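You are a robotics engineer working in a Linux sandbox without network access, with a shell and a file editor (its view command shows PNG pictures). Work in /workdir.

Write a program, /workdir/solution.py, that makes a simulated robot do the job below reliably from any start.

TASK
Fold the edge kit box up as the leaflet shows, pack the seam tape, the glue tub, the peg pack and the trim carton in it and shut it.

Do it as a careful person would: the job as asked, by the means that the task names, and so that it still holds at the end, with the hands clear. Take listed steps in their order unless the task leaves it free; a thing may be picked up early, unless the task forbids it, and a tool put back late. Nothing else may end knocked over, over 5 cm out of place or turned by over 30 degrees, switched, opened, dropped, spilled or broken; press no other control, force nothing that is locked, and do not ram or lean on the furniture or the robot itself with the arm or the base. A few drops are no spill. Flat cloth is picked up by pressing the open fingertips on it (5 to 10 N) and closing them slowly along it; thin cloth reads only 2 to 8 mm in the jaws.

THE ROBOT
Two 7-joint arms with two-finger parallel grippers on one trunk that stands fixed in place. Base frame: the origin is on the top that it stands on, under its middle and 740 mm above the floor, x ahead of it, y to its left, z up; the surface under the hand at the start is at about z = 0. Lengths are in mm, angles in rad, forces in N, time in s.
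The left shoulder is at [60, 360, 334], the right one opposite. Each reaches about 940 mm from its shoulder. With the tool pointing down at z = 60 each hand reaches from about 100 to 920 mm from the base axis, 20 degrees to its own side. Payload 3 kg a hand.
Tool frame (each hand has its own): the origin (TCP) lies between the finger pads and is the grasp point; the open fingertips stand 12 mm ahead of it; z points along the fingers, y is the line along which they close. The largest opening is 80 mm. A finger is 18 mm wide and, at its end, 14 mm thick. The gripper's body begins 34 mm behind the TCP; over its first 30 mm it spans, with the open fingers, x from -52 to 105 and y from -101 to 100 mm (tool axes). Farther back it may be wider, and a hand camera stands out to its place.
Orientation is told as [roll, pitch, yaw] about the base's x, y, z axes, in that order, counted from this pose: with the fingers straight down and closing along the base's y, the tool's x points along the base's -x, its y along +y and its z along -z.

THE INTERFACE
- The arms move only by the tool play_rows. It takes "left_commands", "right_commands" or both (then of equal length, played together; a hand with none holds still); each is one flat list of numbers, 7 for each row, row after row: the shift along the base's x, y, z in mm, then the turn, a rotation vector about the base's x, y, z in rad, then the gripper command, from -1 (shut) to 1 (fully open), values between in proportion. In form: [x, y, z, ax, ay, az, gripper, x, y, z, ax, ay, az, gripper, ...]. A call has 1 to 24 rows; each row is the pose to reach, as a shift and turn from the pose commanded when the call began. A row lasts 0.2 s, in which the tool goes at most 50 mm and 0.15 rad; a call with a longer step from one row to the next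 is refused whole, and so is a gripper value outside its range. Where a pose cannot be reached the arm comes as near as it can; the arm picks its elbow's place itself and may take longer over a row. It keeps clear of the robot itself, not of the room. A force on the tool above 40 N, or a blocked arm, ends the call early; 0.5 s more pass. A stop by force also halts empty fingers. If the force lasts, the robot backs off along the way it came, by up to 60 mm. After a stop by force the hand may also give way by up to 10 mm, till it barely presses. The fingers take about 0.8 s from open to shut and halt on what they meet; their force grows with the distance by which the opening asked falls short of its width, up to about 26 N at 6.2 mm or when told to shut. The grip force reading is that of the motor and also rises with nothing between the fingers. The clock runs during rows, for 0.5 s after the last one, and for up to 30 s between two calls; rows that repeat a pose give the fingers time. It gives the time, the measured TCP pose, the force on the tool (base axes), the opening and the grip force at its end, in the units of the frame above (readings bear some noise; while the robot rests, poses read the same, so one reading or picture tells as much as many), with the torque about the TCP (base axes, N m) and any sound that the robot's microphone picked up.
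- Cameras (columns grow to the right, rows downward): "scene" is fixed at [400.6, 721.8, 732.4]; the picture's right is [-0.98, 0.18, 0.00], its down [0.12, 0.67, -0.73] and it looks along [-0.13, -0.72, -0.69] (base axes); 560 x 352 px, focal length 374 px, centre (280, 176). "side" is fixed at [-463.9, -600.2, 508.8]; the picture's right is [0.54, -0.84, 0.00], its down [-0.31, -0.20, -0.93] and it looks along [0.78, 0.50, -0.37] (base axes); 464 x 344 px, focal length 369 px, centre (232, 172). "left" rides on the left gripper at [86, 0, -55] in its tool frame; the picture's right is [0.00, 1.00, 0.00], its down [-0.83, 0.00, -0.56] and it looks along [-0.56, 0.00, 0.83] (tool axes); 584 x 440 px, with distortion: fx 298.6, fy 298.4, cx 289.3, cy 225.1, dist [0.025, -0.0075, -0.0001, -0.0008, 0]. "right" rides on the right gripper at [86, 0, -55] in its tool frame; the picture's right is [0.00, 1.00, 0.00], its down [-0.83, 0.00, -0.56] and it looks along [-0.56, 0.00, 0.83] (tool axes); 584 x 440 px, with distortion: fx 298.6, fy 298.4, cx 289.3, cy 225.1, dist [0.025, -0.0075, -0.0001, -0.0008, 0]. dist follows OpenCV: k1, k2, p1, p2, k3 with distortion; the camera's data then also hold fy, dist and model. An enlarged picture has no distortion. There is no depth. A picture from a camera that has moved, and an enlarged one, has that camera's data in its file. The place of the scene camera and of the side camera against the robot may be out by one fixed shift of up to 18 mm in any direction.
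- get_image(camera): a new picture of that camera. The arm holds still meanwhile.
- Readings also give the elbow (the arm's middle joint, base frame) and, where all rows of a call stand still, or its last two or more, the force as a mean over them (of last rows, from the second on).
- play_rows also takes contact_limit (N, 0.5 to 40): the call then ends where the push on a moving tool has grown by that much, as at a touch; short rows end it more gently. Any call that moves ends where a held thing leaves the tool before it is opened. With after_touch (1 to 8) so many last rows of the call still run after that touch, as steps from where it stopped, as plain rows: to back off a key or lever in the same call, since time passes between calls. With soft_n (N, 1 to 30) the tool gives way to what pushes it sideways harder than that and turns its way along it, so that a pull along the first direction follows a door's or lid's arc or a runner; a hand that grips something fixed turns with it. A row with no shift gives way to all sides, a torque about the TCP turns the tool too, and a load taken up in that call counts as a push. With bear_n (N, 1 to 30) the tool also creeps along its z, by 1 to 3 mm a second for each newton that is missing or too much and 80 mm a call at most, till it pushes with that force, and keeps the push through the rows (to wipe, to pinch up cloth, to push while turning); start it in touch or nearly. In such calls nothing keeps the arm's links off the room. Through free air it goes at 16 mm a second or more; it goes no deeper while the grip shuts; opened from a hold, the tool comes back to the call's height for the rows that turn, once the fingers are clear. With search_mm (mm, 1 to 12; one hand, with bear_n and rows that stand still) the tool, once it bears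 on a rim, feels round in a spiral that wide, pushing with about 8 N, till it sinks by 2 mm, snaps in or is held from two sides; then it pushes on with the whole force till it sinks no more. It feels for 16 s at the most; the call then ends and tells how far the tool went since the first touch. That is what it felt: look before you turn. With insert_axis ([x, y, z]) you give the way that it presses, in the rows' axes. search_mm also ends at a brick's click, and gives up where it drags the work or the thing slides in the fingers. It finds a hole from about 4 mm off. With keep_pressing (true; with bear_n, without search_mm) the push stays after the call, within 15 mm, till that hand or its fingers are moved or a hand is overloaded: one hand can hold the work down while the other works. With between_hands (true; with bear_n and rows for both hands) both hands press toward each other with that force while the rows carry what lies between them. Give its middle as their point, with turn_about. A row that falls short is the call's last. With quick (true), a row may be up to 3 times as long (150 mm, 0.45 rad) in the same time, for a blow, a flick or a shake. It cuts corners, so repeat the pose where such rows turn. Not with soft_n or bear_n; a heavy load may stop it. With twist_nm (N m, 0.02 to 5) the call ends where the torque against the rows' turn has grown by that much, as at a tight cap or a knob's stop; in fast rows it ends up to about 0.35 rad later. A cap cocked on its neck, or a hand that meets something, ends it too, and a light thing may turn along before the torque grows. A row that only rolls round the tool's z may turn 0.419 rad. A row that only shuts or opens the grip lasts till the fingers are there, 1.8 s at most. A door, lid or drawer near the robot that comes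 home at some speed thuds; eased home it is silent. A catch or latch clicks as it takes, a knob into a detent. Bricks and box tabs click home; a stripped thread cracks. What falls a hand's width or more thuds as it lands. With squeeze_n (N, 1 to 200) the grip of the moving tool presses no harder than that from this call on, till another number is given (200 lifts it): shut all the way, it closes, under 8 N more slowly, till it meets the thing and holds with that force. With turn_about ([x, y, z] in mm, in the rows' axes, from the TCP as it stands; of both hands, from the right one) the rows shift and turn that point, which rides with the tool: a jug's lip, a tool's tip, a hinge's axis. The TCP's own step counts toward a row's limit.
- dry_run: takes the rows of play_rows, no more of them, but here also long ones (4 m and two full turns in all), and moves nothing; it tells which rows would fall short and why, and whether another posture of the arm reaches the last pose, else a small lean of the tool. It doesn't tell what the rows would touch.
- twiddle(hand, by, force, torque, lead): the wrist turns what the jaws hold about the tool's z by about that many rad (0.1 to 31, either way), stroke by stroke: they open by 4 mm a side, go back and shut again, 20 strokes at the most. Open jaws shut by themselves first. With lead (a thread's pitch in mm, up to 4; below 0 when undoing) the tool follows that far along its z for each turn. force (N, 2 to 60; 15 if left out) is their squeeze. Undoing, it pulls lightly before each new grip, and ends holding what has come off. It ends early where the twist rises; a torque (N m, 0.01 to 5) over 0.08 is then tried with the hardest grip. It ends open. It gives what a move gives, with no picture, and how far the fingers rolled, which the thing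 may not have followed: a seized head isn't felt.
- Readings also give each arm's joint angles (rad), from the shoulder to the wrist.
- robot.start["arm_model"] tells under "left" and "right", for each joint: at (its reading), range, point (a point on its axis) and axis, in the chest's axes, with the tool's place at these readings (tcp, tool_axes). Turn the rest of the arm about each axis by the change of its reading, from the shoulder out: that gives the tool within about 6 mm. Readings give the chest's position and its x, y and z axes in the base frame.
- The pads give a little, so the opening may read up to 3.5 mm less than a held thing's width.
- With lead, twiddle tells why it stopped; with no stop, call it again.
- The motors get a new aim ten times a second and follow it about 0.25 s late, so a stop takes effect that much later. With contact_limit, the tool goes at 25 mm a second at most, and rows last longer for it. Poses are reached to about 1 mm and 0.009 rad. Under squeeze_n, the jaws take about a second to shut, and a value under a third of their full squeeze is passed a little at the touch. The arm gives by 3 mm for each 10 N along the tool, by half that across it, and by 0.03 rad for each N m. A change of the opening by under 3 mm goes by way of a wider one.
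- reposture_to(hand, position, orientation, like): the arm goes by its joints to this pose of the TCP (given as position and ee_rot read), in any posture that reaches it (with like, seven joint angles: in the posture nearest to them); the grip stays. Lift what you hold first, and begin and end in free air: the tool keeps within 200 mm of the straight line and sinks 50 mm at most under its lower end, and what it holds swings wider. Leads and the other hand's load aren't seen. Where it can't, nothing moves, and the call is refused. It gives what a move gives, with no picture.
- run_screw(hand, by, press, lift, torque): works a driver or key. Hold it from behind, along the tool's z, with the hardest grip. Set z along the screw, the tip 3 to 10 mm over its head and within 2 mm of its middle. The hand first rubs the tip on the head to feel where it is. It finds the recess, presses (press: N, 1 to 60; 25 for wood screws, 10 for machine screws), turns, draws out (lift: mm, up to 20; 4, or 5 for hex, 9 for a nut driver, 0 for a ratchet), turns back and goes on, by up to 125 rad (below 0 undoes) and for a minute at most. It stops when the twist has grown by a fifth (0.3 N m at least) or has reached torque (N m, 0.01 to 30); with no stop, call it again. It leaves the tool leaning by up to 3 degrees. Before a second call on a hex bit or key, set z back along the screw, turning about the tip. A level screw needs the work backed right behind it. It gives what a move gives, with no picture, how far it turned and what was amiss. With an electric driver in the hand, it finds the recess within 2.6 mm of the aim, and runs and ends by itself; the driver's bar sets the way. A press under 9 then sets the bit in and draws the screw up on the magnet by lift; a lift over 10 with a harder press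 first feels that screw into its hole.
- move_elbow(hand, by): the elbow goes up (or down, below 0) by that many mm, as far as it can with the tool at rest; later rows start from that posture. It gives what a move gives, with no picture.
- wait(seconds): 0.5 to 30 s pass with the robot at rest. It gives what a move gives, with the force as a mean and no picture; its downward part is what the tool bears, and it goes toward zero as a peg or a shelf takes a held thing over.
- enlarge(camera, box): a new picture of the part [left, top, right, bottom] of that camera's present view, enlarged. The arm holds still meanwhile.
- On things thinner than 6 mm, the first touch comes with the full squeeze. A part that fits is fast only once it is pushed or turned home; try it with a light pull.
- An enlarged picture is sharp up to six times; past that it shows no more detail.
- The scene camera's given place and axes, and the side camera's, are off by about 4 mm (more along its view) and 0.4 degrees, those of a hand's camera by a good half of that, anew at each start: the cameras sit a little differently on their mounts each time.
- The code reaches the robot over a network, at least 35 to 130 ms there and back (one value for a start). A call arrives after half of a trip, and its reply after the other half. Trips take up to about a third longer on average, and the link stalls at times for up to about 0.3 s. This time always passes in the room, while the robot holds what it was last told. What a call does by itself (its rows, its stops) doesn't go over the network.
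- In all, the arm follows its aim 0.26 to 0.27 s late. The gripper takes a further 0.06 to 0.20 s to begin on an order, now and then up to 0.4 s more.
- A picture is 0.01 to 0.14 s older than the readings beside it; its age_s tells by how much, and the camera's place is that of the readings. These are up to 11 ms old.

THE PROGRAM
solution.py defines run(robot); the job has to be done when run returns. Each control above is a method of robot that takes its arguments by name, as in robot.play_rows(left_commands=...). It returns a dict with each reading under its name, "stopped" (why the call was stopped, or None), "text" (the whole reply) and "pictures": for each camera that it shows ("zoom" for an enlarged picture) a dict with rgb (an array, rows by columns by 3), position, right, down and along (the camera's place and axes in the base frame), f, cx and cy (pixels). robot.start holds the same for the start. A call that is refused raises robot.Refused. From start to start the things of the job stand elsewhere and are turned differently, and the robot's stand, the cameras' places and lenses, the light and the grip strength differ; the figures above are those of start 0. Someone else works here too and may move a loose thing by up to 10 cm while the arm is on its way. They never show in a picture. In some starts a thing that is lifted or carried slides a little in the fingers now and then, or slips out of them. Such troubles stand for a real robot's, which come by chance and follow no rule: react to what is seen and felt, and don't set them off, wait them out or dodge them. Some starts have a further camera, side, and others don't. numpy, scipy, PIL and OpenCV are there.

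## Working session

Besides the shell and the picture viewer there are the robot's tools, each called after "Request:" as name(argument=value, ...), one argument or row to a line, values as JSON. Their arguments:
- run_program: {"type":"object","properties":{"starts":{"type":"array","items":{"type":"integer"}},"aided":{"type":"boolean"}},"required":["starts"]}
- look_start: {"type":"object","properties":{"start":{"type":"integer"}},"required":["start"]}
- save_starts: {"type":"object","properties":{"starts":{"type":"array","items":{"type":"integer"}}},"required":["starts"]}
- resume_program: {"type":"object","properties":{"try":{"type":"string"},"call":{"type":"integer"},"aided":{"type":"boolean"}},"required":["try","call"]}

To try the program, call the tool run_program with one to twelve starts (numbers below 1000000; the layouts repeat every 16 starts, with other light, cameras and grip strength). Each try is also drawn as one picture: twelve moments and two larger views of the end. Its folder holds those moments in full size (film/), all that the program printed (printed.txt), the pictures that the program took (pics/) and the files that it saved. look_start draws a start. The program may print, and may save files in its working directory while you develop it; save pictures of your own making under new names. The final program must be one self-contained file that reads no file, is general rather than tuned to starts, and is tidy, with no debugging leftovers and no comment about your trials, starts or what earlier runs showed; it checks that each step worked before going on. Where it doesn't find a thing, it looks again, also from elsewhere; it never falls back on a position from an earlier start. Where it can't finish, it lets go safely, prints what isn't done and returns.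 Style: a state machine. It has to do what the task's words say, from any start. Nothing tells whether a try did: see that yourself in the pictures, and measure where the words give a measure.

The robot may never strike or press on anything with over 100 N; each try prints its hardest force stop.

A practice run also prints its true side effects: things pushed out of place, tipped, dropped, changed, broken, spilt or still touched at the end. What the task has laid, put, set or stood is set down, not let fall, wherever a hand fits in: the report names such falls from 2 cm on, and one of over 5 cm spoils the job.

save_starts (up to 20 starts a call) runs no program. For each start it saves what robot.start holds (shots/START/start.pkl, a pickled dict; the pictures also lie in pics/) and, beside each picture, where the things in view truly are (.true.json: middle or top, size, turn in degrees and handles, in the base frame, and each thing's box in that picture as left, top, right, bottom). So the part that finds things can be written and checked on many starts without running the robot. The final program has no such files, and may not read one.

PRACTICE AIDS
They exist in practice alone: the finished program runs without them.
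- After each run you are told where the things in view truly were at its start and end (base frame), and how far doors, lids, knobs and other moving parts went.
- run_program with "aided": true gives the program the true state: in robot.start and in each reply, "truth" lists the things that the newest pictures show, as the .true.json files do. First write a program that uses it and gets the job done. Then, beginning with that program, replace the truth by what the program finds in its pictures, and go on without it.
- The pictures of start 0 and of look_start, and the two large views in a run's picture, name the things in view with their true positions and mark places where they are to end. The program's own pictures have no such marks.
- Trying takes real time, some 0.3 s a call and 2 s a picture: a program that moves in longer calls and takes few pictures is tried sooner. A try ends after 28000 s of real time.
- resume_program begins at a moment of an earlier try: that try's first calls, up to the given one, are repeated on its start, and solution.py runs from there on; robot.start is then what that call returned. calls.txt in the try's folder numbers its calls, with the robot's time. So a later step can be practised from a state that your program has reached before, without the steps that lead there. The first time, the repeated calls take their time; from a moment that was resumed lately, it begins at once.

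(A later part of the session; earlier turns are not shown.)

```bash
cd /workdir; cat src/30_motion* src/40_bench*
```

```text
# ---------------------------------------------------------------- motion

SHOULDER = {'left': np.array([60.0, 360.0]), 'right': np.array([60.0, -360.0])}
HOME = {'left': Pose(np.array([310.0, 170.0, 260.0]), BASE.tool(-90), 80),
        'right': Pose(np.array([310.0, -170.0, 260.0]), BASE.tool(90), 80)}
ASIDE = {'left': Pose(np.array([400.0, 430.0, 330.0]), BASE.tool(-60), 80),
         'right': Pose(np.array([370.0, -560.0, 330.0]), BASE.tool(30), 80)}
SHOULDER_HEIGHT = 334
NEAREST_WRIST = 290   # the wrist gets no nearer than this to its own shoulder
CLEAR_HEIGHT = 90     # with its TCP this high a hand passes over the walls
ROWS_PER_CALL = 24
FULL_SQUEEZE = 200


def wrist_yaw(hand, pose):
    """The tool's yaw, counted within the range that the wrist can turn through at that place."""
    x, y = pose.p[:2] - SHOULDER[hand]
    return wrap(yaw_of(pose.R), math.degrees(math.atan2(y, x)) + (45 if hand == 'right' else -45))


def wrist_place(hand, pose):
    return backed_off(pose, 215).p - (*SHOULDER[hand], SHOULDER_HEIGHT)


def shoulder_room(hand, *poses):
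    """By how much the wrist, in the worst of the poses, is farther from its shoulder than it has to be."""
    return min(np.linalg.norm(wrist_place(hand, pose)) for pose in poses) - NEAREST_WRIST


def kept_off(hand, pose, room):
    """The pose, moved straight away from the shoulder if the wrist has less room than that."""
    x, y, z = wrist_place(hand, pose)
    lack = math.sqrt(max(0.0, (NEAREST_WRIST + room) ** 2 - z * z)) / math.hypot(x, y) - 1
    return moved(pose, max(0.0, lack) * np.array([x, y, 0.0]))


def route(hand, start, goal):
    """The way from one pose to another that leads round the shoulder and turns the wrist round its free side."""
    def features(pose):
        yaw = wrist_yaw(hand, pose)
        return [*pose.p, *rotvec(pose.R @ BASE.tool(yaw).T), yaw, min(15.0, shoulder_room(hand, pose))]

    way = [kept_off(hand, Pose(f[:3], Rotation.from_rotvec(f[3:6]).as_matrix() @ BASE.tool(f[6])), f[7])
           for f in np.linspace(features(start), features(goal), 7)[1:-1]]
    return [raised(pose, 0, goal.opening) for pose in way] + [goal]


def hand_gap(a, b):
    """How far two hands, taken as clusters of balls, keep off each other."""
    centres, radii = [pose.p + HAND_BALLS[:, :3] @ pose.R.T for pose in (a, b)], HAND_BALLS[:, 3]
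    return (np.linalg.norm(centres[0][:, None] - centres[1], axis=2) - radii[:, None] - radii).min()


def same(a, b):
    return np.linalg.norm(a.p - b.p) < 3 and np.linalg.norm(a.R - b.R) < 0.03 and b.opening in (None, a.opening)


class Arms:
    """Plays paths of poses and keeps track of the pose that each hand was last told to take."""

    def __init__(self, robot):
        self.robot, self.reply = robot, robot.start
        self.aim = {hand: self.pose(hand) for hand in HANDS}

    def call(self, control, **arguments):
        try:
            return getattr(self.robot, control)(**arguments)
        except self.robot.Refused as refusal:
            raise Trouble(f'{control} was refused: {refusal}') from None

    def pose(self, hand):
        R = Rotation.from_euler('xyz', self.reply[hand + '_ee_rot']).as_matrix() @ TOOL_DOWN
        return Pose(np.array(self.reply[hand + '_position'], float), R, self.width(hand))

    def tip(self, hand):
        pose = self.pose(hand)
        return pose.p + TIP * pose.R[:, 2]

    def width(self, hand):
        return self.reply[hand + '_grip_width']

    def force(self, hand):
        return np.array(self.reply.get(hand + '_mean force', self.reply[hand + '_force']), float)

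    def sync(self, hand):
        self.aim[hand] = self.pose(hand)._replace(opening=self.aim[hand].opening)

    def keys(self, hand, path):
        """The present aim and the path, with the opening filled in where a pose leaves it as it is."""
        keys = [self.aim[hand]]
        for pose in path:
            keys.append(pose if pose.opening is not None else pose._replace(opening=keys[-1].opening))
        return keys

    def rows(self, hand, path, step, spin):
        """Poses along the path, at most `step` mm and `spin` degrees apart, and closer at both ends."""
        keys = self.keys(hand, path)
        legs = [(b.p - a.p, rotvec(b.R @ a.R.T)) for a, b in zip(keys, keys[1:])]
        spans = [max(np.linalg.norm(shift) / step, math.degrees(np.linalg.norm(twist)) / spin) for shift, twist in legs]
        spans = [span if span > 1e-6 else 1.0 for span in spans]
        ends, slowest = np.cumsum(spans), min(1.0, 5 / step)
        rows, done, pace = [], 0.0, 0.0
        while done < ends[-1] - 1e-6:
            pace = min(1.0, pace + max(slowest, 0.34), max(slowest, 0.4 * (ends[-1] - done)))
            done = min(ends[-1], done + pace)
            k = int(np.searchsorted(ends, done - 1e-9))
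            part = 1 - (ends[k] - done) / spans[k]
            R = Rotation.from_rotvec(part * legs[k][1]).as_matrix() @ keys[k].R
            rows.append(Pose(keys[k].p + part * legs[k][0], R, keys[k + 1].opening))
        return rows

    def commands(self, hand, rows):
        aim = self.aim[hand]
        return [float(value) for row in rows
                for value in (*(row.p - aim.p), *rotvec(row.R @ aim.R.T), np.clip(row.opening / 40 - 1, -1, 1))]

    def play(self, paths, step=35.0, spin=7.5, carrying=False, **options):
        """Follow a path with one hand or both. Tells whether a touch ended the move; other stops are trouble.

        Card that slides out from between the fingers matters only when the hand is carrying it.
        """
        paths = {hand: self.rows(hand, path, step, spin) for hand, path in paths.items()}
        length = max(map(len, paths.values()))
        for done in range(0, length, ROWS_PER_CALL):
            numbers = range(done, min(length, done + ROWS_PER_CALL))
            batch = {hand: [rows[min(k, len(rows) - 1)] for k in numbers] for hand, rows in paths.items()}
            self.reply = self.call('play_rows', **options,
                                   **{hand + '_commands': self.commands(hand, rows) for hand, rows in batch.items()})
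            stop, short = self.reply['stopped'], 'out of reach' in self.reply['text']
            for hand, rows in batch.items():
                self.aim[hand] = rows[-1]
                astray = np.linalg.norm(self.pose(hand).p - rows[-1].p) > 2.5 > np.linalg.norm(self.force(hand))
                if stop or short or astray or 'bear_n' in options:
                    self.sync(hand)
            if stop and 'as much as was asked' in stop:
                return True
            if short or stop and 'arm near the' in stop:
                raise OutOfReach('a pose is out of reach')
            if stop and (carrying or 'left the tool' not in stop):
                raise Trouble(stop)
            if stop:
                row = re.search(r'row (\d+)', stop)
                done += int(row.group(1)) - 1 if row else len(numbers)
                rest = {hand: rows[done:] or rows[-1:] for hand, rows in paths.items()}
                return self.play(rest, step, spin, **options)
        return False

    def move(self, hand, *path, **options):
        return self.play({hand: path}, **options)

    def shift(self, hand, by, **options):
        return self.move(hand, moved(self.aim[hand], by), **options)

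    def stay(self, hand, rows, opening=None, **options):
        self.move(hand, *[raised(self.aim[hand], 0, opening)] * rows, step=1, **options)

    def shut(self, hand):
        self.stay(hand, 1, 0, squeeze_n=FULL_SQUEEZE)

    def feel(self, hand, goal, force, step):
        """Go toward the goal. Tells whether something is in the way, which has to stop the hand twice at one place."""
        stops = []
        while self.move(hand, goal, contact_limit=force, step=step):
            stops.append(self.pose(hand).p)
            if len(stops) > 1 and np.linalg.norm(stops[-1] - stops[-2]) < 2.5:
                return True
        return False

    def settle(self, hand, pose, step):
        """Go to a pose in free air and take out what the arm misses it by."""
        self.move(hand, pose, step=step)
        for _ in range(2):
            if np.linalg.norm(self.pose(hand).p - pose.p) > 0.25:
                self.sync(hand)
                self.move(hand, pose, step=2)

    def bear(self, hand, force, rows, **options):
        """Press down with that force. Card that gives with a jolt may stop the hand once."""
        press = partial(self.stay, hand, rows, bear_n=force, insert_axis=DOWN.tolist(), **options)
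        try:
            press()
        except Trouble:
            press()

    def wait(self, seconds):
        self.reply = self.call('wait', seconds=seconds)

    def reaches(self, hand, path):
        reply = self.call('dry_run', **{hand + '_commands': self.commands(hand, self.keys(hand, path)[1:])})
        return f'{hand} hand would fall short' not in reply

    def roam(self, paths, step):
        """Follow paths through free air, unless the hands would meet on them."""
        ways = [self.rows(hand, paths.get(hand, [self.aim[hand]]), step, 7.5) for hand in HANDS]
        gaps = [hand_gap(*(way[min(k, len(way) - 1)] for way in ways)) for k in range(max(map(len, ways)))]
        if min(gaps) < min(3, gaps[0] - 2):
            raise OutOfReach('the hands would meet')
        if paths:
            self.play(paths, step)

    def rise(self, height, hands=HANDS):
        """Up, till the TCP is at least that high."""
        paths = {}
        for hand in hands:
            self.sync(hand)
            lack = height - self.aim[hand].p[2]
            if lack > 1:
                paths[hand] = [kept_off(hand, raised(self.aim[hand], lack * k / 3), 0) for k in (1, 2, 3)]
        self.roam(paths, 20)

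    def travel(self, **goals):
        goals = {hand: goal for hand, goal in goals.items() if not same(self.aim[hand], goal)}
        self.roam({hand: route(hand, self.aim[hand], goal) for hand, goal in goals.items()}, 35)

    def home(self, hands=HANDS):
        """The hands high over the work, with the elbows in their plain posture."""
        for group in [hands] + [[hand] for hand in hands] * 2:
            with suppress(OutOfReach):
                self.rise(120, group)
            with suppress(OutOfReach):
                self.travel(**{hand: HOME[hand] for hand in group if self.aim[hand].p[2] > CLEAR_HEIGHT})
        for hand in hands:
            joints = self.reply[hand + '_joint angles']
            if abs(joints[2]) > 0.05 or abs(joints[4]) > 0.08 or not same(self.aim[hand], HOME[hand]):
                if self.aim[hand].p[2] < CLEAR_HEIGHT:
                    raise OutOfReach(f'the {hand} hand does not get clear of the work')
                x, y = HOME[hand].p[:2] - SHOULDER[hand]
                bearing = SIDE[hand] * math.atan2(y, x)
                self.reply = self.call('reposture_to', hand=hand, position=HOME[hand].p.tolist(),
                                       orientation=[0.0, 0.0, SIDE[hand] * math.pi / 2],
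                                       like=[bearing, -0.3, 0.0, 2.6, 0.0, 0.8, bearing - math.pi / 2])
            self.sync(hand)


# ---------------------------------------------------------------- what the cameras have shown

TRAY = {name: 90.0 for name in ('left side', 'right side', 'left front ear', 'right front ear',
                                'front wall', 'wall top', 'inner wall')}

# The robot's mast and the feet of its arms, as upright cylinders: x, y, radius and height.
ROBOT_FEET = ([(0, 0, 55, 80), (30, 0, 42, 122), (-75, 0, 42, 122), (-15, 0, 30, 200), (-45, 0, 32, 300), (-70, 0, 32, 400)]
              + [(x, y, *size) for y in (-360, 360) for x, *size in ((60, 84, 100), (60, 70, 400), (-15, 96, 100))])


def camera_over(x, y, z):
    """The pose in which the hand's camera looks straight down from that place."""
    return BASE.put((x, y, z), BASE.tool(0, CAMERA_TILT, 0), 80, CAMERA)


class Bench:
    """Looks at the table and keeps what is known of the box, the items and their surroundings."""

    def __init__(self, arms):
        self.arms = arms
        self.seats = {hand: np.zeros(6) for hand in HANDS}
        self.casts = {hand: [] for hand in HANDS}
        self.box, self.folds = None, {}
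        self.hoped = {}         # the fold angles that the present step should leave
        self.settled = set()    # the folds that are done and no longer measured
        self.places, self.bare, self.leaflet, self.wall = {}, None, None, None
        self.tours = 0

    def view(self, hand):
        picture = self.arms.call('get_image', camera=hand)['pictures'][hand]
        if self.arms.width(hand) > 78 and len(self.casts[hand]) < 4:
            self.casts[hand].append(colour_cast(picture))
        return View(picture, self.seats[hand], np.median(self.casts[hand], 0))

    def views(self):
        return [self.view(hand) for hand in HANDS]

    def tour(self):
        """Pictures of the whole table, taken from other places each time."""
        dx, dy = ((0, 0), (30, -110), (-20, -50))[self.tours % 3]
        self.tours += 1
        self.arms.rise(320)
        stations = ((BASE.put((400, 150 + dy, 318), TOOL_DOWN, 80), BASE.put((400, -280 + dy, 318), TOOL_DOWN, 80)),
                    (camera_over(260 + dx, 20 + dy, 450), camera_over(260 + dx, -330 + 2 * dy, 450)),
                    (camera_over(260 + dx, 310, 420), camera_over(260 + dx, -30, 420)))
        views = []
        for left, right in stations:
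            self.arms.travel(left=left, right=right)
            views += self.views()
        self.arms.home()
        return views + self.views()

    def survey(self):
        """Find the flat blank, by which the cameras are set right, and all that stands round it."""
        views = self.tour()
        fit = fit_box(views, *align_box(views, search_box(views, {}), {})[1:], seats=list(self.seats.values()))
        if fit.matched < 500 or fit.share < 0.8:
            raise Trouble('the flat box is not found')
        self.box, self.bare = fit.box, bare_table(views, fit.box, {})
        self.leaflet = search_leaflet(self.bare)
        self.wall = TABLE.places()[self.bare.sum(1) > 40, 0, 0].max()
        self.find_items(views, ITEMS)
        spots = TABLE.draw(*(footprint(item, place) for item, place in self.places.items()))
        self.bare |= TABLE.grow(spots, 25)

    def find_items(self, views, items):
        for item in items:
            score, place = search_item(views, item, TABLE.draw(*plates(self.box, self.folds)))
            if score > 0.85:
                self.places[item] = place
            elif not self.is_boxed(item):
                raise Trouble(f'the {item.name} is not found')

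    def is_boxed(self, item):
        return self.angle('front wall') > 80 and np.abs(self.box.local(self.places[item].o)).max() < 80

    def find_box(self, views):
        """Find the box again, with its folds as they were or as the last step should have left them."""
        before = {**dict.fromkeys(self.hoped, 0.0), **self.folds}
        guesses = [{**before, **self.hoped}] + [before] * bool(self.hoped)
        free = [name for name in before if name not in self.settled and not name.endswith('ear')]
        for start in (lambda folds: self.box, lambda folds: search_box(views, folds)):
            _, box, folds = max((align_box(views, start(folds), folds, free) for folds in guesses), key=lambda a: a[0])
            fit = fit_box(views, box, folds, free)
            if fit.matched > 40 and fit.share > 0.58:
                self.box, self.folds, self.hoped = fit.box, fit.folds, {}
                return True
        return False

    def look(self):
        """Take the hands out of the way and see where and how the box stands."""
        self.arms.home()
        if not (self.find_box(self.views()) or self.find_box(self.tour())):
            raise Trouble('the box is not found')

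    def glance(self):
        """See where the box stands without moving the hands."""
        if not self.find_box(self.views()):
            raise Trouble('the box is not where it was')

    def angle(self, name):
        return self.folds.get(name, 0.0)

    def expect(self, name, low, high):
        if not low <= self.angle(name) <= high:
            raise Trouble(f'the {name} stands at {self.angle(name):.0f} degrees')

    def clearance(self, pose):
        """How far a hand in that pose keeps off the leaflet, the wall behind the table and the robot's feet."""
        points = pose.p + HAND_POINTS @ pose.R.T
        x, y, z = self.leaflet.local(points).T
        gaps = [np.maximum(np.abs(y) - 210, np.abs(x) - 96 * (1 - z / 265)) - 2, self.wall - points[:, 0] - 5]
        gaps += [np.maximum(np.linalg.norm(points[:, :2] - centre, axis=1) - radius, points[:, 2] - height)
                 for *centre, radius, height in ROBOT_FEET]
        return np.min(gaps)
```

```bash
cd /workdir; cat src/60_packing* src/70_job*
```

```text
# ---------------------------------------------------------------- handling the items

WORK_AREA = ((40, 160), (100, -120), (183, -275), (360, -290), (392, -260), (445, -130), (440, 60), (390, 300))
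PARKING = (350, -420, 0)
OPEN_TABLE = (300, -180, 0)
LEAST_ROOM = 10       # with less room at the shoulder the arm twists aside
LANE = 365.0          # up to this x a hand may turn freely
GRIP_HEIGHT = 7.5     # of the fingertips over an item's foot
ITEM_SQUEEZE = 14
CARRY_HEIGHT = 32     # of an item's foot, which passes over the other items
OVER_THE_WALL = 62
GATE = (60, -165)     # where an item is lifted over the front wall, in the box frame
ACROSS = BASE.tool(90)
LEANS = (14, 22, 26, 30, 36, 42, 47, 52)
Held = namedtuple('Held', 'item size')


def in_lane(pose):
    return moved(pose, (min(0.0, LANE - pose.p[0]), 0, 0))


def hover(grip):
    """The pose from which the hand looks at an item."""
    return raised(backed_off(grip, 65), 45)


def descent(grip):
    """The pose from which the hand feels its way down to the grip."""
    return backed_off(raised(grip, 12), 16 / -grip.R[2, 2])


def in_work_area(item, place, margin):
    area = np.float32(WORK_AREA)
    return max(cv2.pointPolygonTest(area, (x, y), True) for x, y, _ in footprint(item, place)) > -margin


def span(item, place, R):
    """The item's size along the line on which the fingers close."""
    return item.length if abs(R[:, 1] @ place.Q[:, 0]) > 0.7 else item.width


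def item_grip(item, place, R, foot=0.0):
    """The pose in which the open fingers stand round the item. A hand that leans far has to grip higher."""
    height = GRIP_HEIGHT + 4 + np.interp(math.degrees(math.acos(min(1.0, -R[2, 2]))), (40, 52), (0, 4))
    return place.put((0, 0, foot + height), R, min(80, span(item, place, R) + 16), (0, 0, TIP - 4))


def item_top(item, place, R, way, foot=0.0):
    """The pose in which the shut fingers rest on the item; on a round one, on the side to which it is to go."""
    aside = way / np.linalg.norm(way) * (item.width + item.hole) / 4 * item.round
    return BASE.put(place.o + aside - (foot + item.height) * DOWN, R, 0)


def carried(grip, origin, place):
    """The grip, moved along with its item from one place to another."""
    return Pose(place.point(origin.local(grip.p)), place.Q @ origin.Q.T @ grip.R, grip.opening)


def lifted(grip):
    """The item is drawn out the way that the hand came, where nothing overhangs it."""
    return kept_off('right', backed_off(grip, CARRY_HEIGHT / -grip.R[2, 2]), 5)


def haul(start, grip):
    """The way on which the held item is carried to over the place where that grip sets it down."""
    return route('right', start, raised(grip, CARRY_HEIGHT, 0))


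class Packer:
    """The steps in which the right hand moves the items: out of the way at first, and into the box later."""

    def __init__(self, arms, bench):
        self.arms, self.bench, self.held, self.packed = arms, bench, None, set()
        self.misses = 0     # how many grips in a row did not come about

    # -- planning

    def others(self, item):
        return TABLE.draw(*(footprint(other, place) for other, place in self.bench.places.items() if other != item))

    def fixtures(self):
        """The mask of the box and of all that is not seen to be bare table, with a margin for what overhangs."""
        return TABLE.grow(TABLE.draw(*plates(self.bench.box, self.bench.folds)) | 1 - cv2.medianBlur(self.bench.bare, 5), 20)

    def open_spots(self, item, taken):
        """The places, off the mask `taken`, with room round them for the item and the fingers."""
        room = np.ones(((item.width + 56) // 8 * 2 + 1, (item.length + 20) // 8 * 2 + 1), np.uint8)
        spots = TABLE.places()[cv2.dilate(taken | self.fixtures(), room) == 0]
        distance = np.linalg.norm(spots[:, :2] - SHOULDER['right'], axis=1)
        return spots[(distance > NEAREST_WRIST + 20) & (distance < 700) & (spots[:, 0] > 250) & (spots[:, 1] < -60)]

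    def room(self, grip, space):
        """By how much the hand keeps off everything. `space` holds the distances from the low things on the table."""
        tips = [(0, side * (grip.opening / 2 + 6), TIP) for side in (-1, 1)]
        points = grip.p + np.vstack([HAND_POINTS, tips]) @ grip.R.T
        return min(*map(self.bench.clearance, (grip, lifted(grip), hover(grip))),
                   *(TABLE.at(space, point) - 9 for point in points if point[2] < 30))

    def ranked(self, item, options):
        """Of poses at the item, each given with its effort, those that the arm has room for, the best first."""
        space, rated = TABLE.distances(self.others(item)), []
        for effort, pose in options:
            x, y, _ = wrist_place('right', pose)
            reach = shoulder_room('right', pose, backed_off(pose, CARRY_HEIGHT), hover(pose))
            if abs(wrap(yaw_of(pose.R) - math.degrees(math.atan2(y, x)) - 45)) < 150 and reach > LEAST_ROOM:
                gap = self.room(pose, space)
                effort += 0.04 * abs(wrap(yaw_of(pose.R) - 90)) - 2 * min(gap, 10) - 2.5 * min(reach, 18 + 8 * self.misses)
                rated += [(effort, pose)] * int(gap > 0)
        return [pose for _, pose in sorted(rated, key=lambda option: option[0])]

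    def grips(self, item, place, leans=(0,)):
        """The grips that could take the item from that place, the best first. The wrist leans away from the camera."""
        holds = [(yaw, 0) for yaw in range(0, 360, 15 if item.round else 180)]
        if leans[0] and not item.round:
            holds += [(yaw, share * (item.length / 2 - 16)) for yaw in (0, 180) for share in (-1, -0.5, 0.5, 1)]
            holds += [(yaw, 0) for yaw in (90, 270) if item.length < 75]
        options = []
        for (yaw, offset), lean in product(holds, leans):
            grip = item_grip(item, place.child(offset, 0), place.tool(yaw, lean, yaw))
            options.append((lean + span(item, place, grip.R) + abs(offset) / 3, grip))
        return self.ranked(item, options)

    def parking_spot(self, item):
        spots = self.open_spots(item, TABLE.draw(WORK_AREA) | self.others(item))
        space = TABLE.distances(self.others(item))
        for x, y, _ in spots[np.argsort(np.linalg.norm(spots - PARKING, axis=1))]:
            place = Frame(x, y, 90)
            if not in_work_area(item, place, 24) and self.room(item_grip(item, place, ACROSS), space) > 8:
                return place
        raise Trouble(f'there is no room for the {item.name}')

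    def handy_spot(self, item, grip):
        """The nearest spot at which that grip can put the item without turning it, and the upright hand can take it."""
        origin, others = self.bench.places[item], self.others(item)
        spots, space = self.open_spots(item, TABLE.grow(others, 25)), TABLE.distances(others | 1 - self.bench.bare)
        for x, y, _ in spots[np.argsort(np.linalg.norm(spots - origin.o, axis=1))][:3000:2]:
            place = Frame(x, y, origin.yaw)
            if self.room(carried(grip, origin, place), space) > 10 and self.grips(item, place):
                return place
        return None

    def is_parked(self, item):
        place = self.bench.places[item]
        return not in_work_area(item, place, 14) and bool(self.grips(item, place))

    def approach(self, grip):
        """The way to where the hand looks at the item before it takes it."""
        x = hover(grip).p[0]
        gate = moved(hover(grip), (np.clip(x, 240, LANE) - x, 0, 60))
        return route('right', self.arms.aim['right'], kept_off('right', gate, 15)) + [hover(grip)]

    def can_follow(self, grip, *path):
        """Whether the hand can go to the grip, lift the item and carry it along the path."""
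        path = self.approach(grip) + [descent(grip), grip, lifted(grip), *path]
        return min(map(self.bench.clearance, self.arms.rows('right', path, 40, 15))) > 0 and self.arms.reaches('right', path)

    # -- taking and setting down

    def spot(self, view, item, foot=0.0):
        """Find the item in the picture, about where it is thought to be. Tells whether it is seen."""
        known = self.bench.places[item]
        score, place = fit_item(view, item, known, foot)
        if score > 0.95:
            yaw = known.yaw if item.round else wrap(place.yaw, known.yaw, 180)
            self.bench.places[item] = Frame(*place.o[:2], yaw)
        return score > 0.95

    def look_at(self, item):
        if not self.spot(self.bench.view('right'), item):
            raise Trouble(f'the {item.name} is not where it was')
        return self.bench.places[item]

    def holds(self):
        return bool(self.held) and -6 < self.arms.width('right') - self.held.size < 3

    def check_held(self):
        if not self.holds():
            raise Trouble(f'the {self.held.item.name} is not between the fingers')

    def come_over(self, item, pose):
        """Look at the item from over that pose. Gives the pose set right, unless the item lies elsewhere by now."""
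        known = self.bench.places[item]
        self.arms.move('right', *self.approach(pose))
        place = self.look_at(item)
        if np.linalg.norm(place.o - known.o) < 15 and abs(place.yaw - known.yaw) < 15:
            return carried(pose, known, place)
        self.withdraw()
        return None

    def take(self, item, grip):
        """Grip the item and lift it. Gives the grip that holds it, if it came to that."""
        self.misses += 1
        grip = self.come_over(item, grip)
        if grip:
            self.grasp(item, grip)
            self.misses = 0
            self.convey(lifted(grip), step=10)
        return grip

    def drag(self, item, top, way):
        """Draw the item that way under the fingertips, which rest on it in the pose `top`."""
        arms, place = self.arms, self.bench.places[item]
        arms.move('right', backed_off(raised(top, 12), 16), raised(top, 12), step=20)
        if not arms.feel('right', raised(top, -6), 2, step=3):
            raise Trouble(f'the fingers missed the {item.name}')
        arms.bear('right', 4, 3)
        arms.shift('right', way, step=4, bear_n=4, insert_axis=DOWN.tolist())
        arms.shift('right', -20 * DOWN, step=10)
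        self.bench.places[item] = Frame(*(place.o + way)[:2], place.yaw)

    def grasp(self, item, grip):
        arms = self.arms
        arms.move('right', descent(grip))
        if arms.feel('right', grip, 4, step=4) and arms.pose('right').p[2] > grip.p[2] + 3:
            raise Trouble(f'a finger came down on something beside the {item.name}')
        arms.stay('right', 2, 0, squeeze_n=ITEM_SQUEEZE)
        self.held = Held(item, span(item, self.bench.places[item], grip.R))
        self.check_held()

    def convey(self, *path, step=25):
        self.arms.move('right', *[raised(pose, 0, 0) for pose in path], step=step, carrying=True)
        self.check_held()

    def lower(self, grip):
        """Lower the held item till it bears on something. Tells whether that was about at the pose `grip`.

        An item that hangs aslant touches early, and a firmer push sets it right.
        """
        if not all(self.arms.feel('right', raised(grip, 8, 0), force, step) for force, step in ((3, 5), (8, 2))):
            self.arms.move('right', raised(grip, -6, 0), contact_limit=2, step=1.5)
        return self.arms.pose('right').p[2] - grip.p[2] < 14

    def release(self, play):
        self.arms.stay('right', 3, min(80, self.held.size + play))
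        self.held = None

    def withdraw(self):
        self.arms.move('right', kept_off('right', raised(in_lane(self.arms.aim['right']), 70), 10))

    def set_down(self, place, grip, *path):
        """Carry the held item along the path and put it at that place, if the table turns out to be free there."""
        item = self.held.item
        self.convey(*path, raised(grip, CARRY_HEIGHT))
        if not self.lower(grip):
            self.convey(raised(grip, CARRY_HEIGHT), step=10)
            self.bench.bare &= 1 - TABLE.draw(footprint(item, place))
            return
        self.release(16)
        self.bench.places[item] = place
        self.arms.move('right', raised(grip, 30), hover(grip), step=20)
        self.look_at(item)
        self.withdraw()

    def put_aside(self):
        """Set down whatever the hand still holds, where it is."""
        if self.holds():
            self.arms.sync('right')
            self.lower(raised(self.arms.aim['right'], GRIP_HEIGHT + CARD - self.arms.tip('right')[2]))
            self.release(8)
        self.held = None

    # -- clearing the table

    def park(self):
        """Put the held item at a free spot outside the work area."""
        while self.held:
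            place = self.parking_spot(self.held.item)
            start, grip = in_lane(self.arms.aim['right']), item_grip(self.held.item, place, ACROSS)
            self.set_down(place, grip, start, *haul(start, in_lane(grip)))

    def fetch(self, item, grip, place):
        """Carry the item, without turning it, to that handier place, or to another if that one is not free."""
        grip, origin = self.take(item, grip), self.bench.places[item]
        while self.held:
            if not place:
                raise Trouble(f'there is no room for the {item.name}')
            place = Frame(*place.o[:2], origin.yaw)
            goal = carried(grip, origin, place)
            self.set_down(place, goal, *haul(self.arms.aim['right'], goal))
            place = self.held and self.handy_spot(item, grip)
        self.arms.home(['right'])

    def draw_out(self, item, top, way):
        """Drag an item that no grip takes a little way into the open."""
        top = self.come_over(item, top)
        if top:
            self.drag(item, top, way)
            self.arms.move('right', hover(moved(top, way)), step=20)
            self.look_at(item)
            self.withdraw()
            self.misses = 0
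        self.arms.home(['right'])

    def get_at(self, items):
        """Take up one of the items with the hand upright, or else fetch one with the hand leaning, or else drag one."""
        places = self.bench.places
        self.arms.travel(left=ASIDE['left'])
        for item in items:
            for grip in self.grips(item, places[item])[:8]:
                if self.can_follow(grip):
                    return self.take(item, grip)
        items = sorted(items, key=lambda item: -places[item].o[0])
        for item in items if self.misses < 3 else []:
            for grip in filter(self.can_follow, self.grips(item, places[item], LEANS)[:60]):
                place = self.handy_spot(item, grip)
                if place and self.can_follow(grip, *haul(lifted(grip), carried(grip, places[item], place))):
                    return self.fetch(item, grip, place)
        for item in items:
            way = OPEN_TABLE - places[item].o
            way *= 60 / np.linalg.norm(way)
            tops = [(lean, item_top(item, places[item], BASE.tool(yaw, lean, yaw), way))
                    for yaw, lean in product(range(0, 360, 15), LEANS)]
            for top in self.ranked(item, tops)[:60]:
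                end = moved(top, way), hover(moved(top, way))
                if shoulder_room('right', *end) > LEAST_ROOM and self.can_follow(top, *end):
                    return self.draw_out(item, top, way)
        self.misses = 0
        raise Trouble('the hand does not get at the ' + ' or the '.join(item.name for item in items))

    def clear_table(self):
        for _ in range(4 * len(ITEMS)):
            in_the_way = [item for item in ITEMS if not self.is_parked(item)]
            if not in_the_way:
                return self.bench.look()
            self.get_at(in_the_way)
            self.park()
        raise Trouble('the table is not clear')

    # -- packing

    def carry_in(self, item):
        """Take the item from the table, see how it sits in the fingers and lift it over the front wall."""
        arms, box = self.arms, self.bench.box
        for _ in range(3):
            if not self.held:
                self.get_at([item])
        if not self.held:
            raise Trouble(f'the {item.name} does not come within reach')
        start, gate = arms.aim['right'], box.child(*GATE, 90)
        before = item_grip(item, gate, box.tool(90), CARRY_HEIGHT)
        out = in_lane(moved(start, (0, min(0.0, before.p[1] - start.p[1]), 0)))
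        self.convey(out, *route('right', out, before))
        crept = held_offset(self.bench.view('right'), item, gate, CARRY_HEIGHT)
        self.convey(raised(before, OVER_THE_WALL - CARRY_HEIGHT), step=20)
        self.stow(item, crept if abs(crept) > 3 else 0)

    def stow(self, item, crept=0):
        """Set the held item down at its berth. It has crept that far along the box's y in the fingers."""
        arms, box = self.arms, self.bench.box
        goal = item_grip(item, box.child(item.berth[0], item.berth[1] - crept, 90), box.tool(90), CARD)
        self.bench.places[item] = box.child(*item.berth, 90)
        self.convey(raised(goal, OVER_THE_WALL - CARD), step=20)
        if not self.lower(goal):
            before = item_grip(item, box.child(*GATE, 90), box.tool(90), OVER_THE_WALL)
            self.convey(raised(goal, OVER_THE_WALL - CARD), before, step=15)
            self.park()
            raise Trouble(f'the {item.name} came down on something')
        self.release(8)
        arms.move('right', raised(goal, 32, arms.aim['right'].opening), step=8)

    def look_in(self, item):
        """Find the item in the box, and with it those that are packed already."""
        self.arms.rise(100, ['right'])
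        for station in ((0, 0, 170), (35, -30, 150), (10, 30, 195)):
            self.arms.travel(right=self.bench.box.put(station, self.bench.box.tool(90), 80))
            view = self.bench.view('right')
            if self.spot(view, item, CARD):
                for other in self.packed:
                    self.spot(view, other, CARD)
                return
        raise Trouble(f'the {item.name} is not seen in the box')

    def is_at_berth(self, item, distance, angle):
        box, place = self.bench.box, self.bench.places[item]
        turned = not item.round and abs(wrap(place.yaw - box.yaw - 90, 0, 180)) > angle
        return np.abs(box.local(place.o)[:2] - item.berth).max() < distance and not turned

    def grip_in_box(self, item):
        """A grip on the item where it lies in the box, if the fingers have room for one."""
        box, place, space = self.bench.box, self.bench.places[item], TABLE.distances(self.others(item))
        yaws = (90, 75, 105, 60, 120, 45, 135, 30, 150, 15, 0) if item.round else [wrap(place.yaw - box.yaw, 80, 180)]
        for yaw in yaws:
            grip = item_grip(item, place, box.tool(yaw), CARD)._replace(opening=item.width + 10)
            knuckles = [(x, s * (grip.opening / 2 + KNUCKLE), 0) for x in (-FINGER_HALF, FINGER_HALF) for s in (-1, 1)]
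            x, y, _ = box.local(grip.p + knuckles @ grip.R.T).T
            if np.abs(x).max() < 84 and np.abs(y).max() < 73 and self.room(grip, space) > 0:
                return grip
        return None

    def draw_in(self, item):
        """Drag the item off the walls, toward its berth."""
        box, place = self.bench.box, self.bench.places[item]
        x, y, _ = box.local(place.o)
        way = box.point((*item.berth, 0)) - place.o
        top = item_top(item, place, box.tool(90 if 73 - abs(y) < 84 - abs(x) else 0), box.o - place.o, CARD)
        self.arms.travel(right=raised(top, 50))
        self.drag(item, top, way * min(1.0, 28 / np.linalg.norm(way)))

    def stow_again(self, item):
        """Take up an item that lies amiss in the box and set it down anew, or else make room for the fingers."""
        grip = self.grip_in_box(item)
        if grip:
            self.arms.travel(right=raised(grip, 70))
            self.grasp(item, grip)
            self.convey(raised(grip, OVER_THE_WALL - CARD), step=10)
            self.stow(item)
        else:
            self.draw_in(item)
        self.look_in(item)

    def slide(self, item):
        """Push the item along the floor with the shut fingers, which have no room to set it down by a wall."""
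        def pusher(x, z):
            return box.put((x - way * (item.width / 2 + FINGER_THICK), y, z), box.tool(90), 0)

        arms, box, way = self.arms, self.bench.box, math.copysign(1, item.slide)
        start, y, _ = box.local(self.bench.places[item].o) - (8 * way, 0, 0)
        arms.shut('right')
        arms.move('right', pusher(start, 100), pusher(start, 42), step=20)
        if arms.feel('right', pusher(start, 11), 3, step=5):
            raise Trouble(f'a finger came down on the {item.name}')
        arms.feel('right', pusher(item.berth[0] + item.slide, 11), 4, step=4)
        arms.shift('right', -3 * way * box.Q[:, 0], step=3)
        self.bench.places[item] = box.child(item.berth[0] + item.slide, y, 90)
        self.look_in(item)

    def pack(self, item):
        """An item that is in the box beforehand may have fallen there, so it is set down anew."""
        fallen = self.bench.is_boxed(item)
        if not fallen:
            self.carry_in(item)
        self.look_in(item)
        for attempt in range(4):
            if fallen and attempt == 0 or not self.is_at_berth(item, 4.5 + attempt, 8):
                self.stow_again(item)
        if item.slide and self.is_at_berth(item, 12, 12):
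            self.slide(item)
        x, y, _ = self.bench.box.local(footprint(item, self.bench.places[item])).T
        if np.abs(x).max() > 81 or y.min() < -68 or y.max() > 80:
            raise Trouble(f'the {item.name} is in the way of the lid')
        self.packed.add(item)
        self.bench.look()

# ---------------------------------------------------------------- the state machine

TRIES = 10


class Job:
    """Runs the states in turn. A state acts, checks what it did and raises Trouble if that is not right."""

    def __init__(self, robot):
        self.arms = Arms(robot)
        self.bench = Bench(self.arms)
        self.folder, self.packer = folder, packer = Folder(self.arms, self.bench), Packer(self.arms, self.bench)
        self.states = {
            'find everything': self.bench.survey,
            'clear the table': packer.clear_table,
            'fold up the left side': partial(folder.fold_side, 'left'),
            'fold up the right side': partial(folder.fold_side, 'right'),
            'turn in the right front ear': partial(folder.fold_front_ear, 'right'),
            'turn in the left front ear': partial(folder.fold_front_ear, 'left'),
            'roll and lock the front wall': folder.fold_front,
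            'turn in the back ears': folder.fold_back_ears,
            'crease the flap': folder.fold_flap,
            'crease the left wing': partial(folder.fold_wing, 'left'),
            'crease the right wing': partial(folder.fold_wing, 'right'),
            'lift the lid': folder.lift_lid,
            'raise the back wall': folder.raise_back_wall,
            **{'pack the ' + item.name: partial(self.pack, item) for item in ITEMS},
            'shut the lid': folder.shut_lid,
        }
        self.state = next(iter(self.states))

    def pack(self, item):
        self.folder.bring(PACK_AT)
        self.packer.pack(item)

    def let_go(self):
        """Set down what is held, open the fingers and draw the hands back."""
        arms = self.arms
        with suppress(OutOfReach):
            self.packer.put_aside()
        for hand in HANDS:
            arms.sync(hand)
            if arms.aim[hand].opening == 0 and arms.width(hand) > 0.8:
                with suppress(OutOfReach):
                    arms.stay(hand, 3, min(80, arms.width(hand) + 20))
        for hand in HANDS:
            if arms.tip(hand)[2] < 170:
                clear = raised(arms.aim[hand], 12)
                with suppress(OutOfReach):
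                    arms.roam({hand: [clear, kept_off(hand, backed_off(clear, 30), 0)]}, 8)
        arms.home()

    def recover(self):
        self.let_go()
        if self.state == 'find everything':
            return
        if self.state.startswith(('clear', 'pack')):
            self.bench.find_items(self.bench.tour(), [item for item in ITEMS if item not in self.packer.packed])
        self.bench.look()

    def remaining(self):
        names = list(self.states)
        return names[names.index(self.state):]

    def run(self):
        failures = 0
        while self.state:
            try:
                if failures:
                    self.recover()
                self.states[self.state]()
            except Trouble as trouble:
                failures += 1
                print(f'Could not {self.state}: {trouble}.')
                if failures == TRIES:
                    return self.give_up()
            else:
                self.state, failures = next(iter(self.remaining()[1:]), None), 0
        print('The box is folded, packed and shut.')

    def give_up(self):
        try:
            self.let_go()
        except Trouble as trouble:
            print(f'Could not draw the hands back: {trouble}.')
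        print('Not done: ' + ', '.join(self.remaining()) + '.')


def run(robot):
    Job(robot).run()
```

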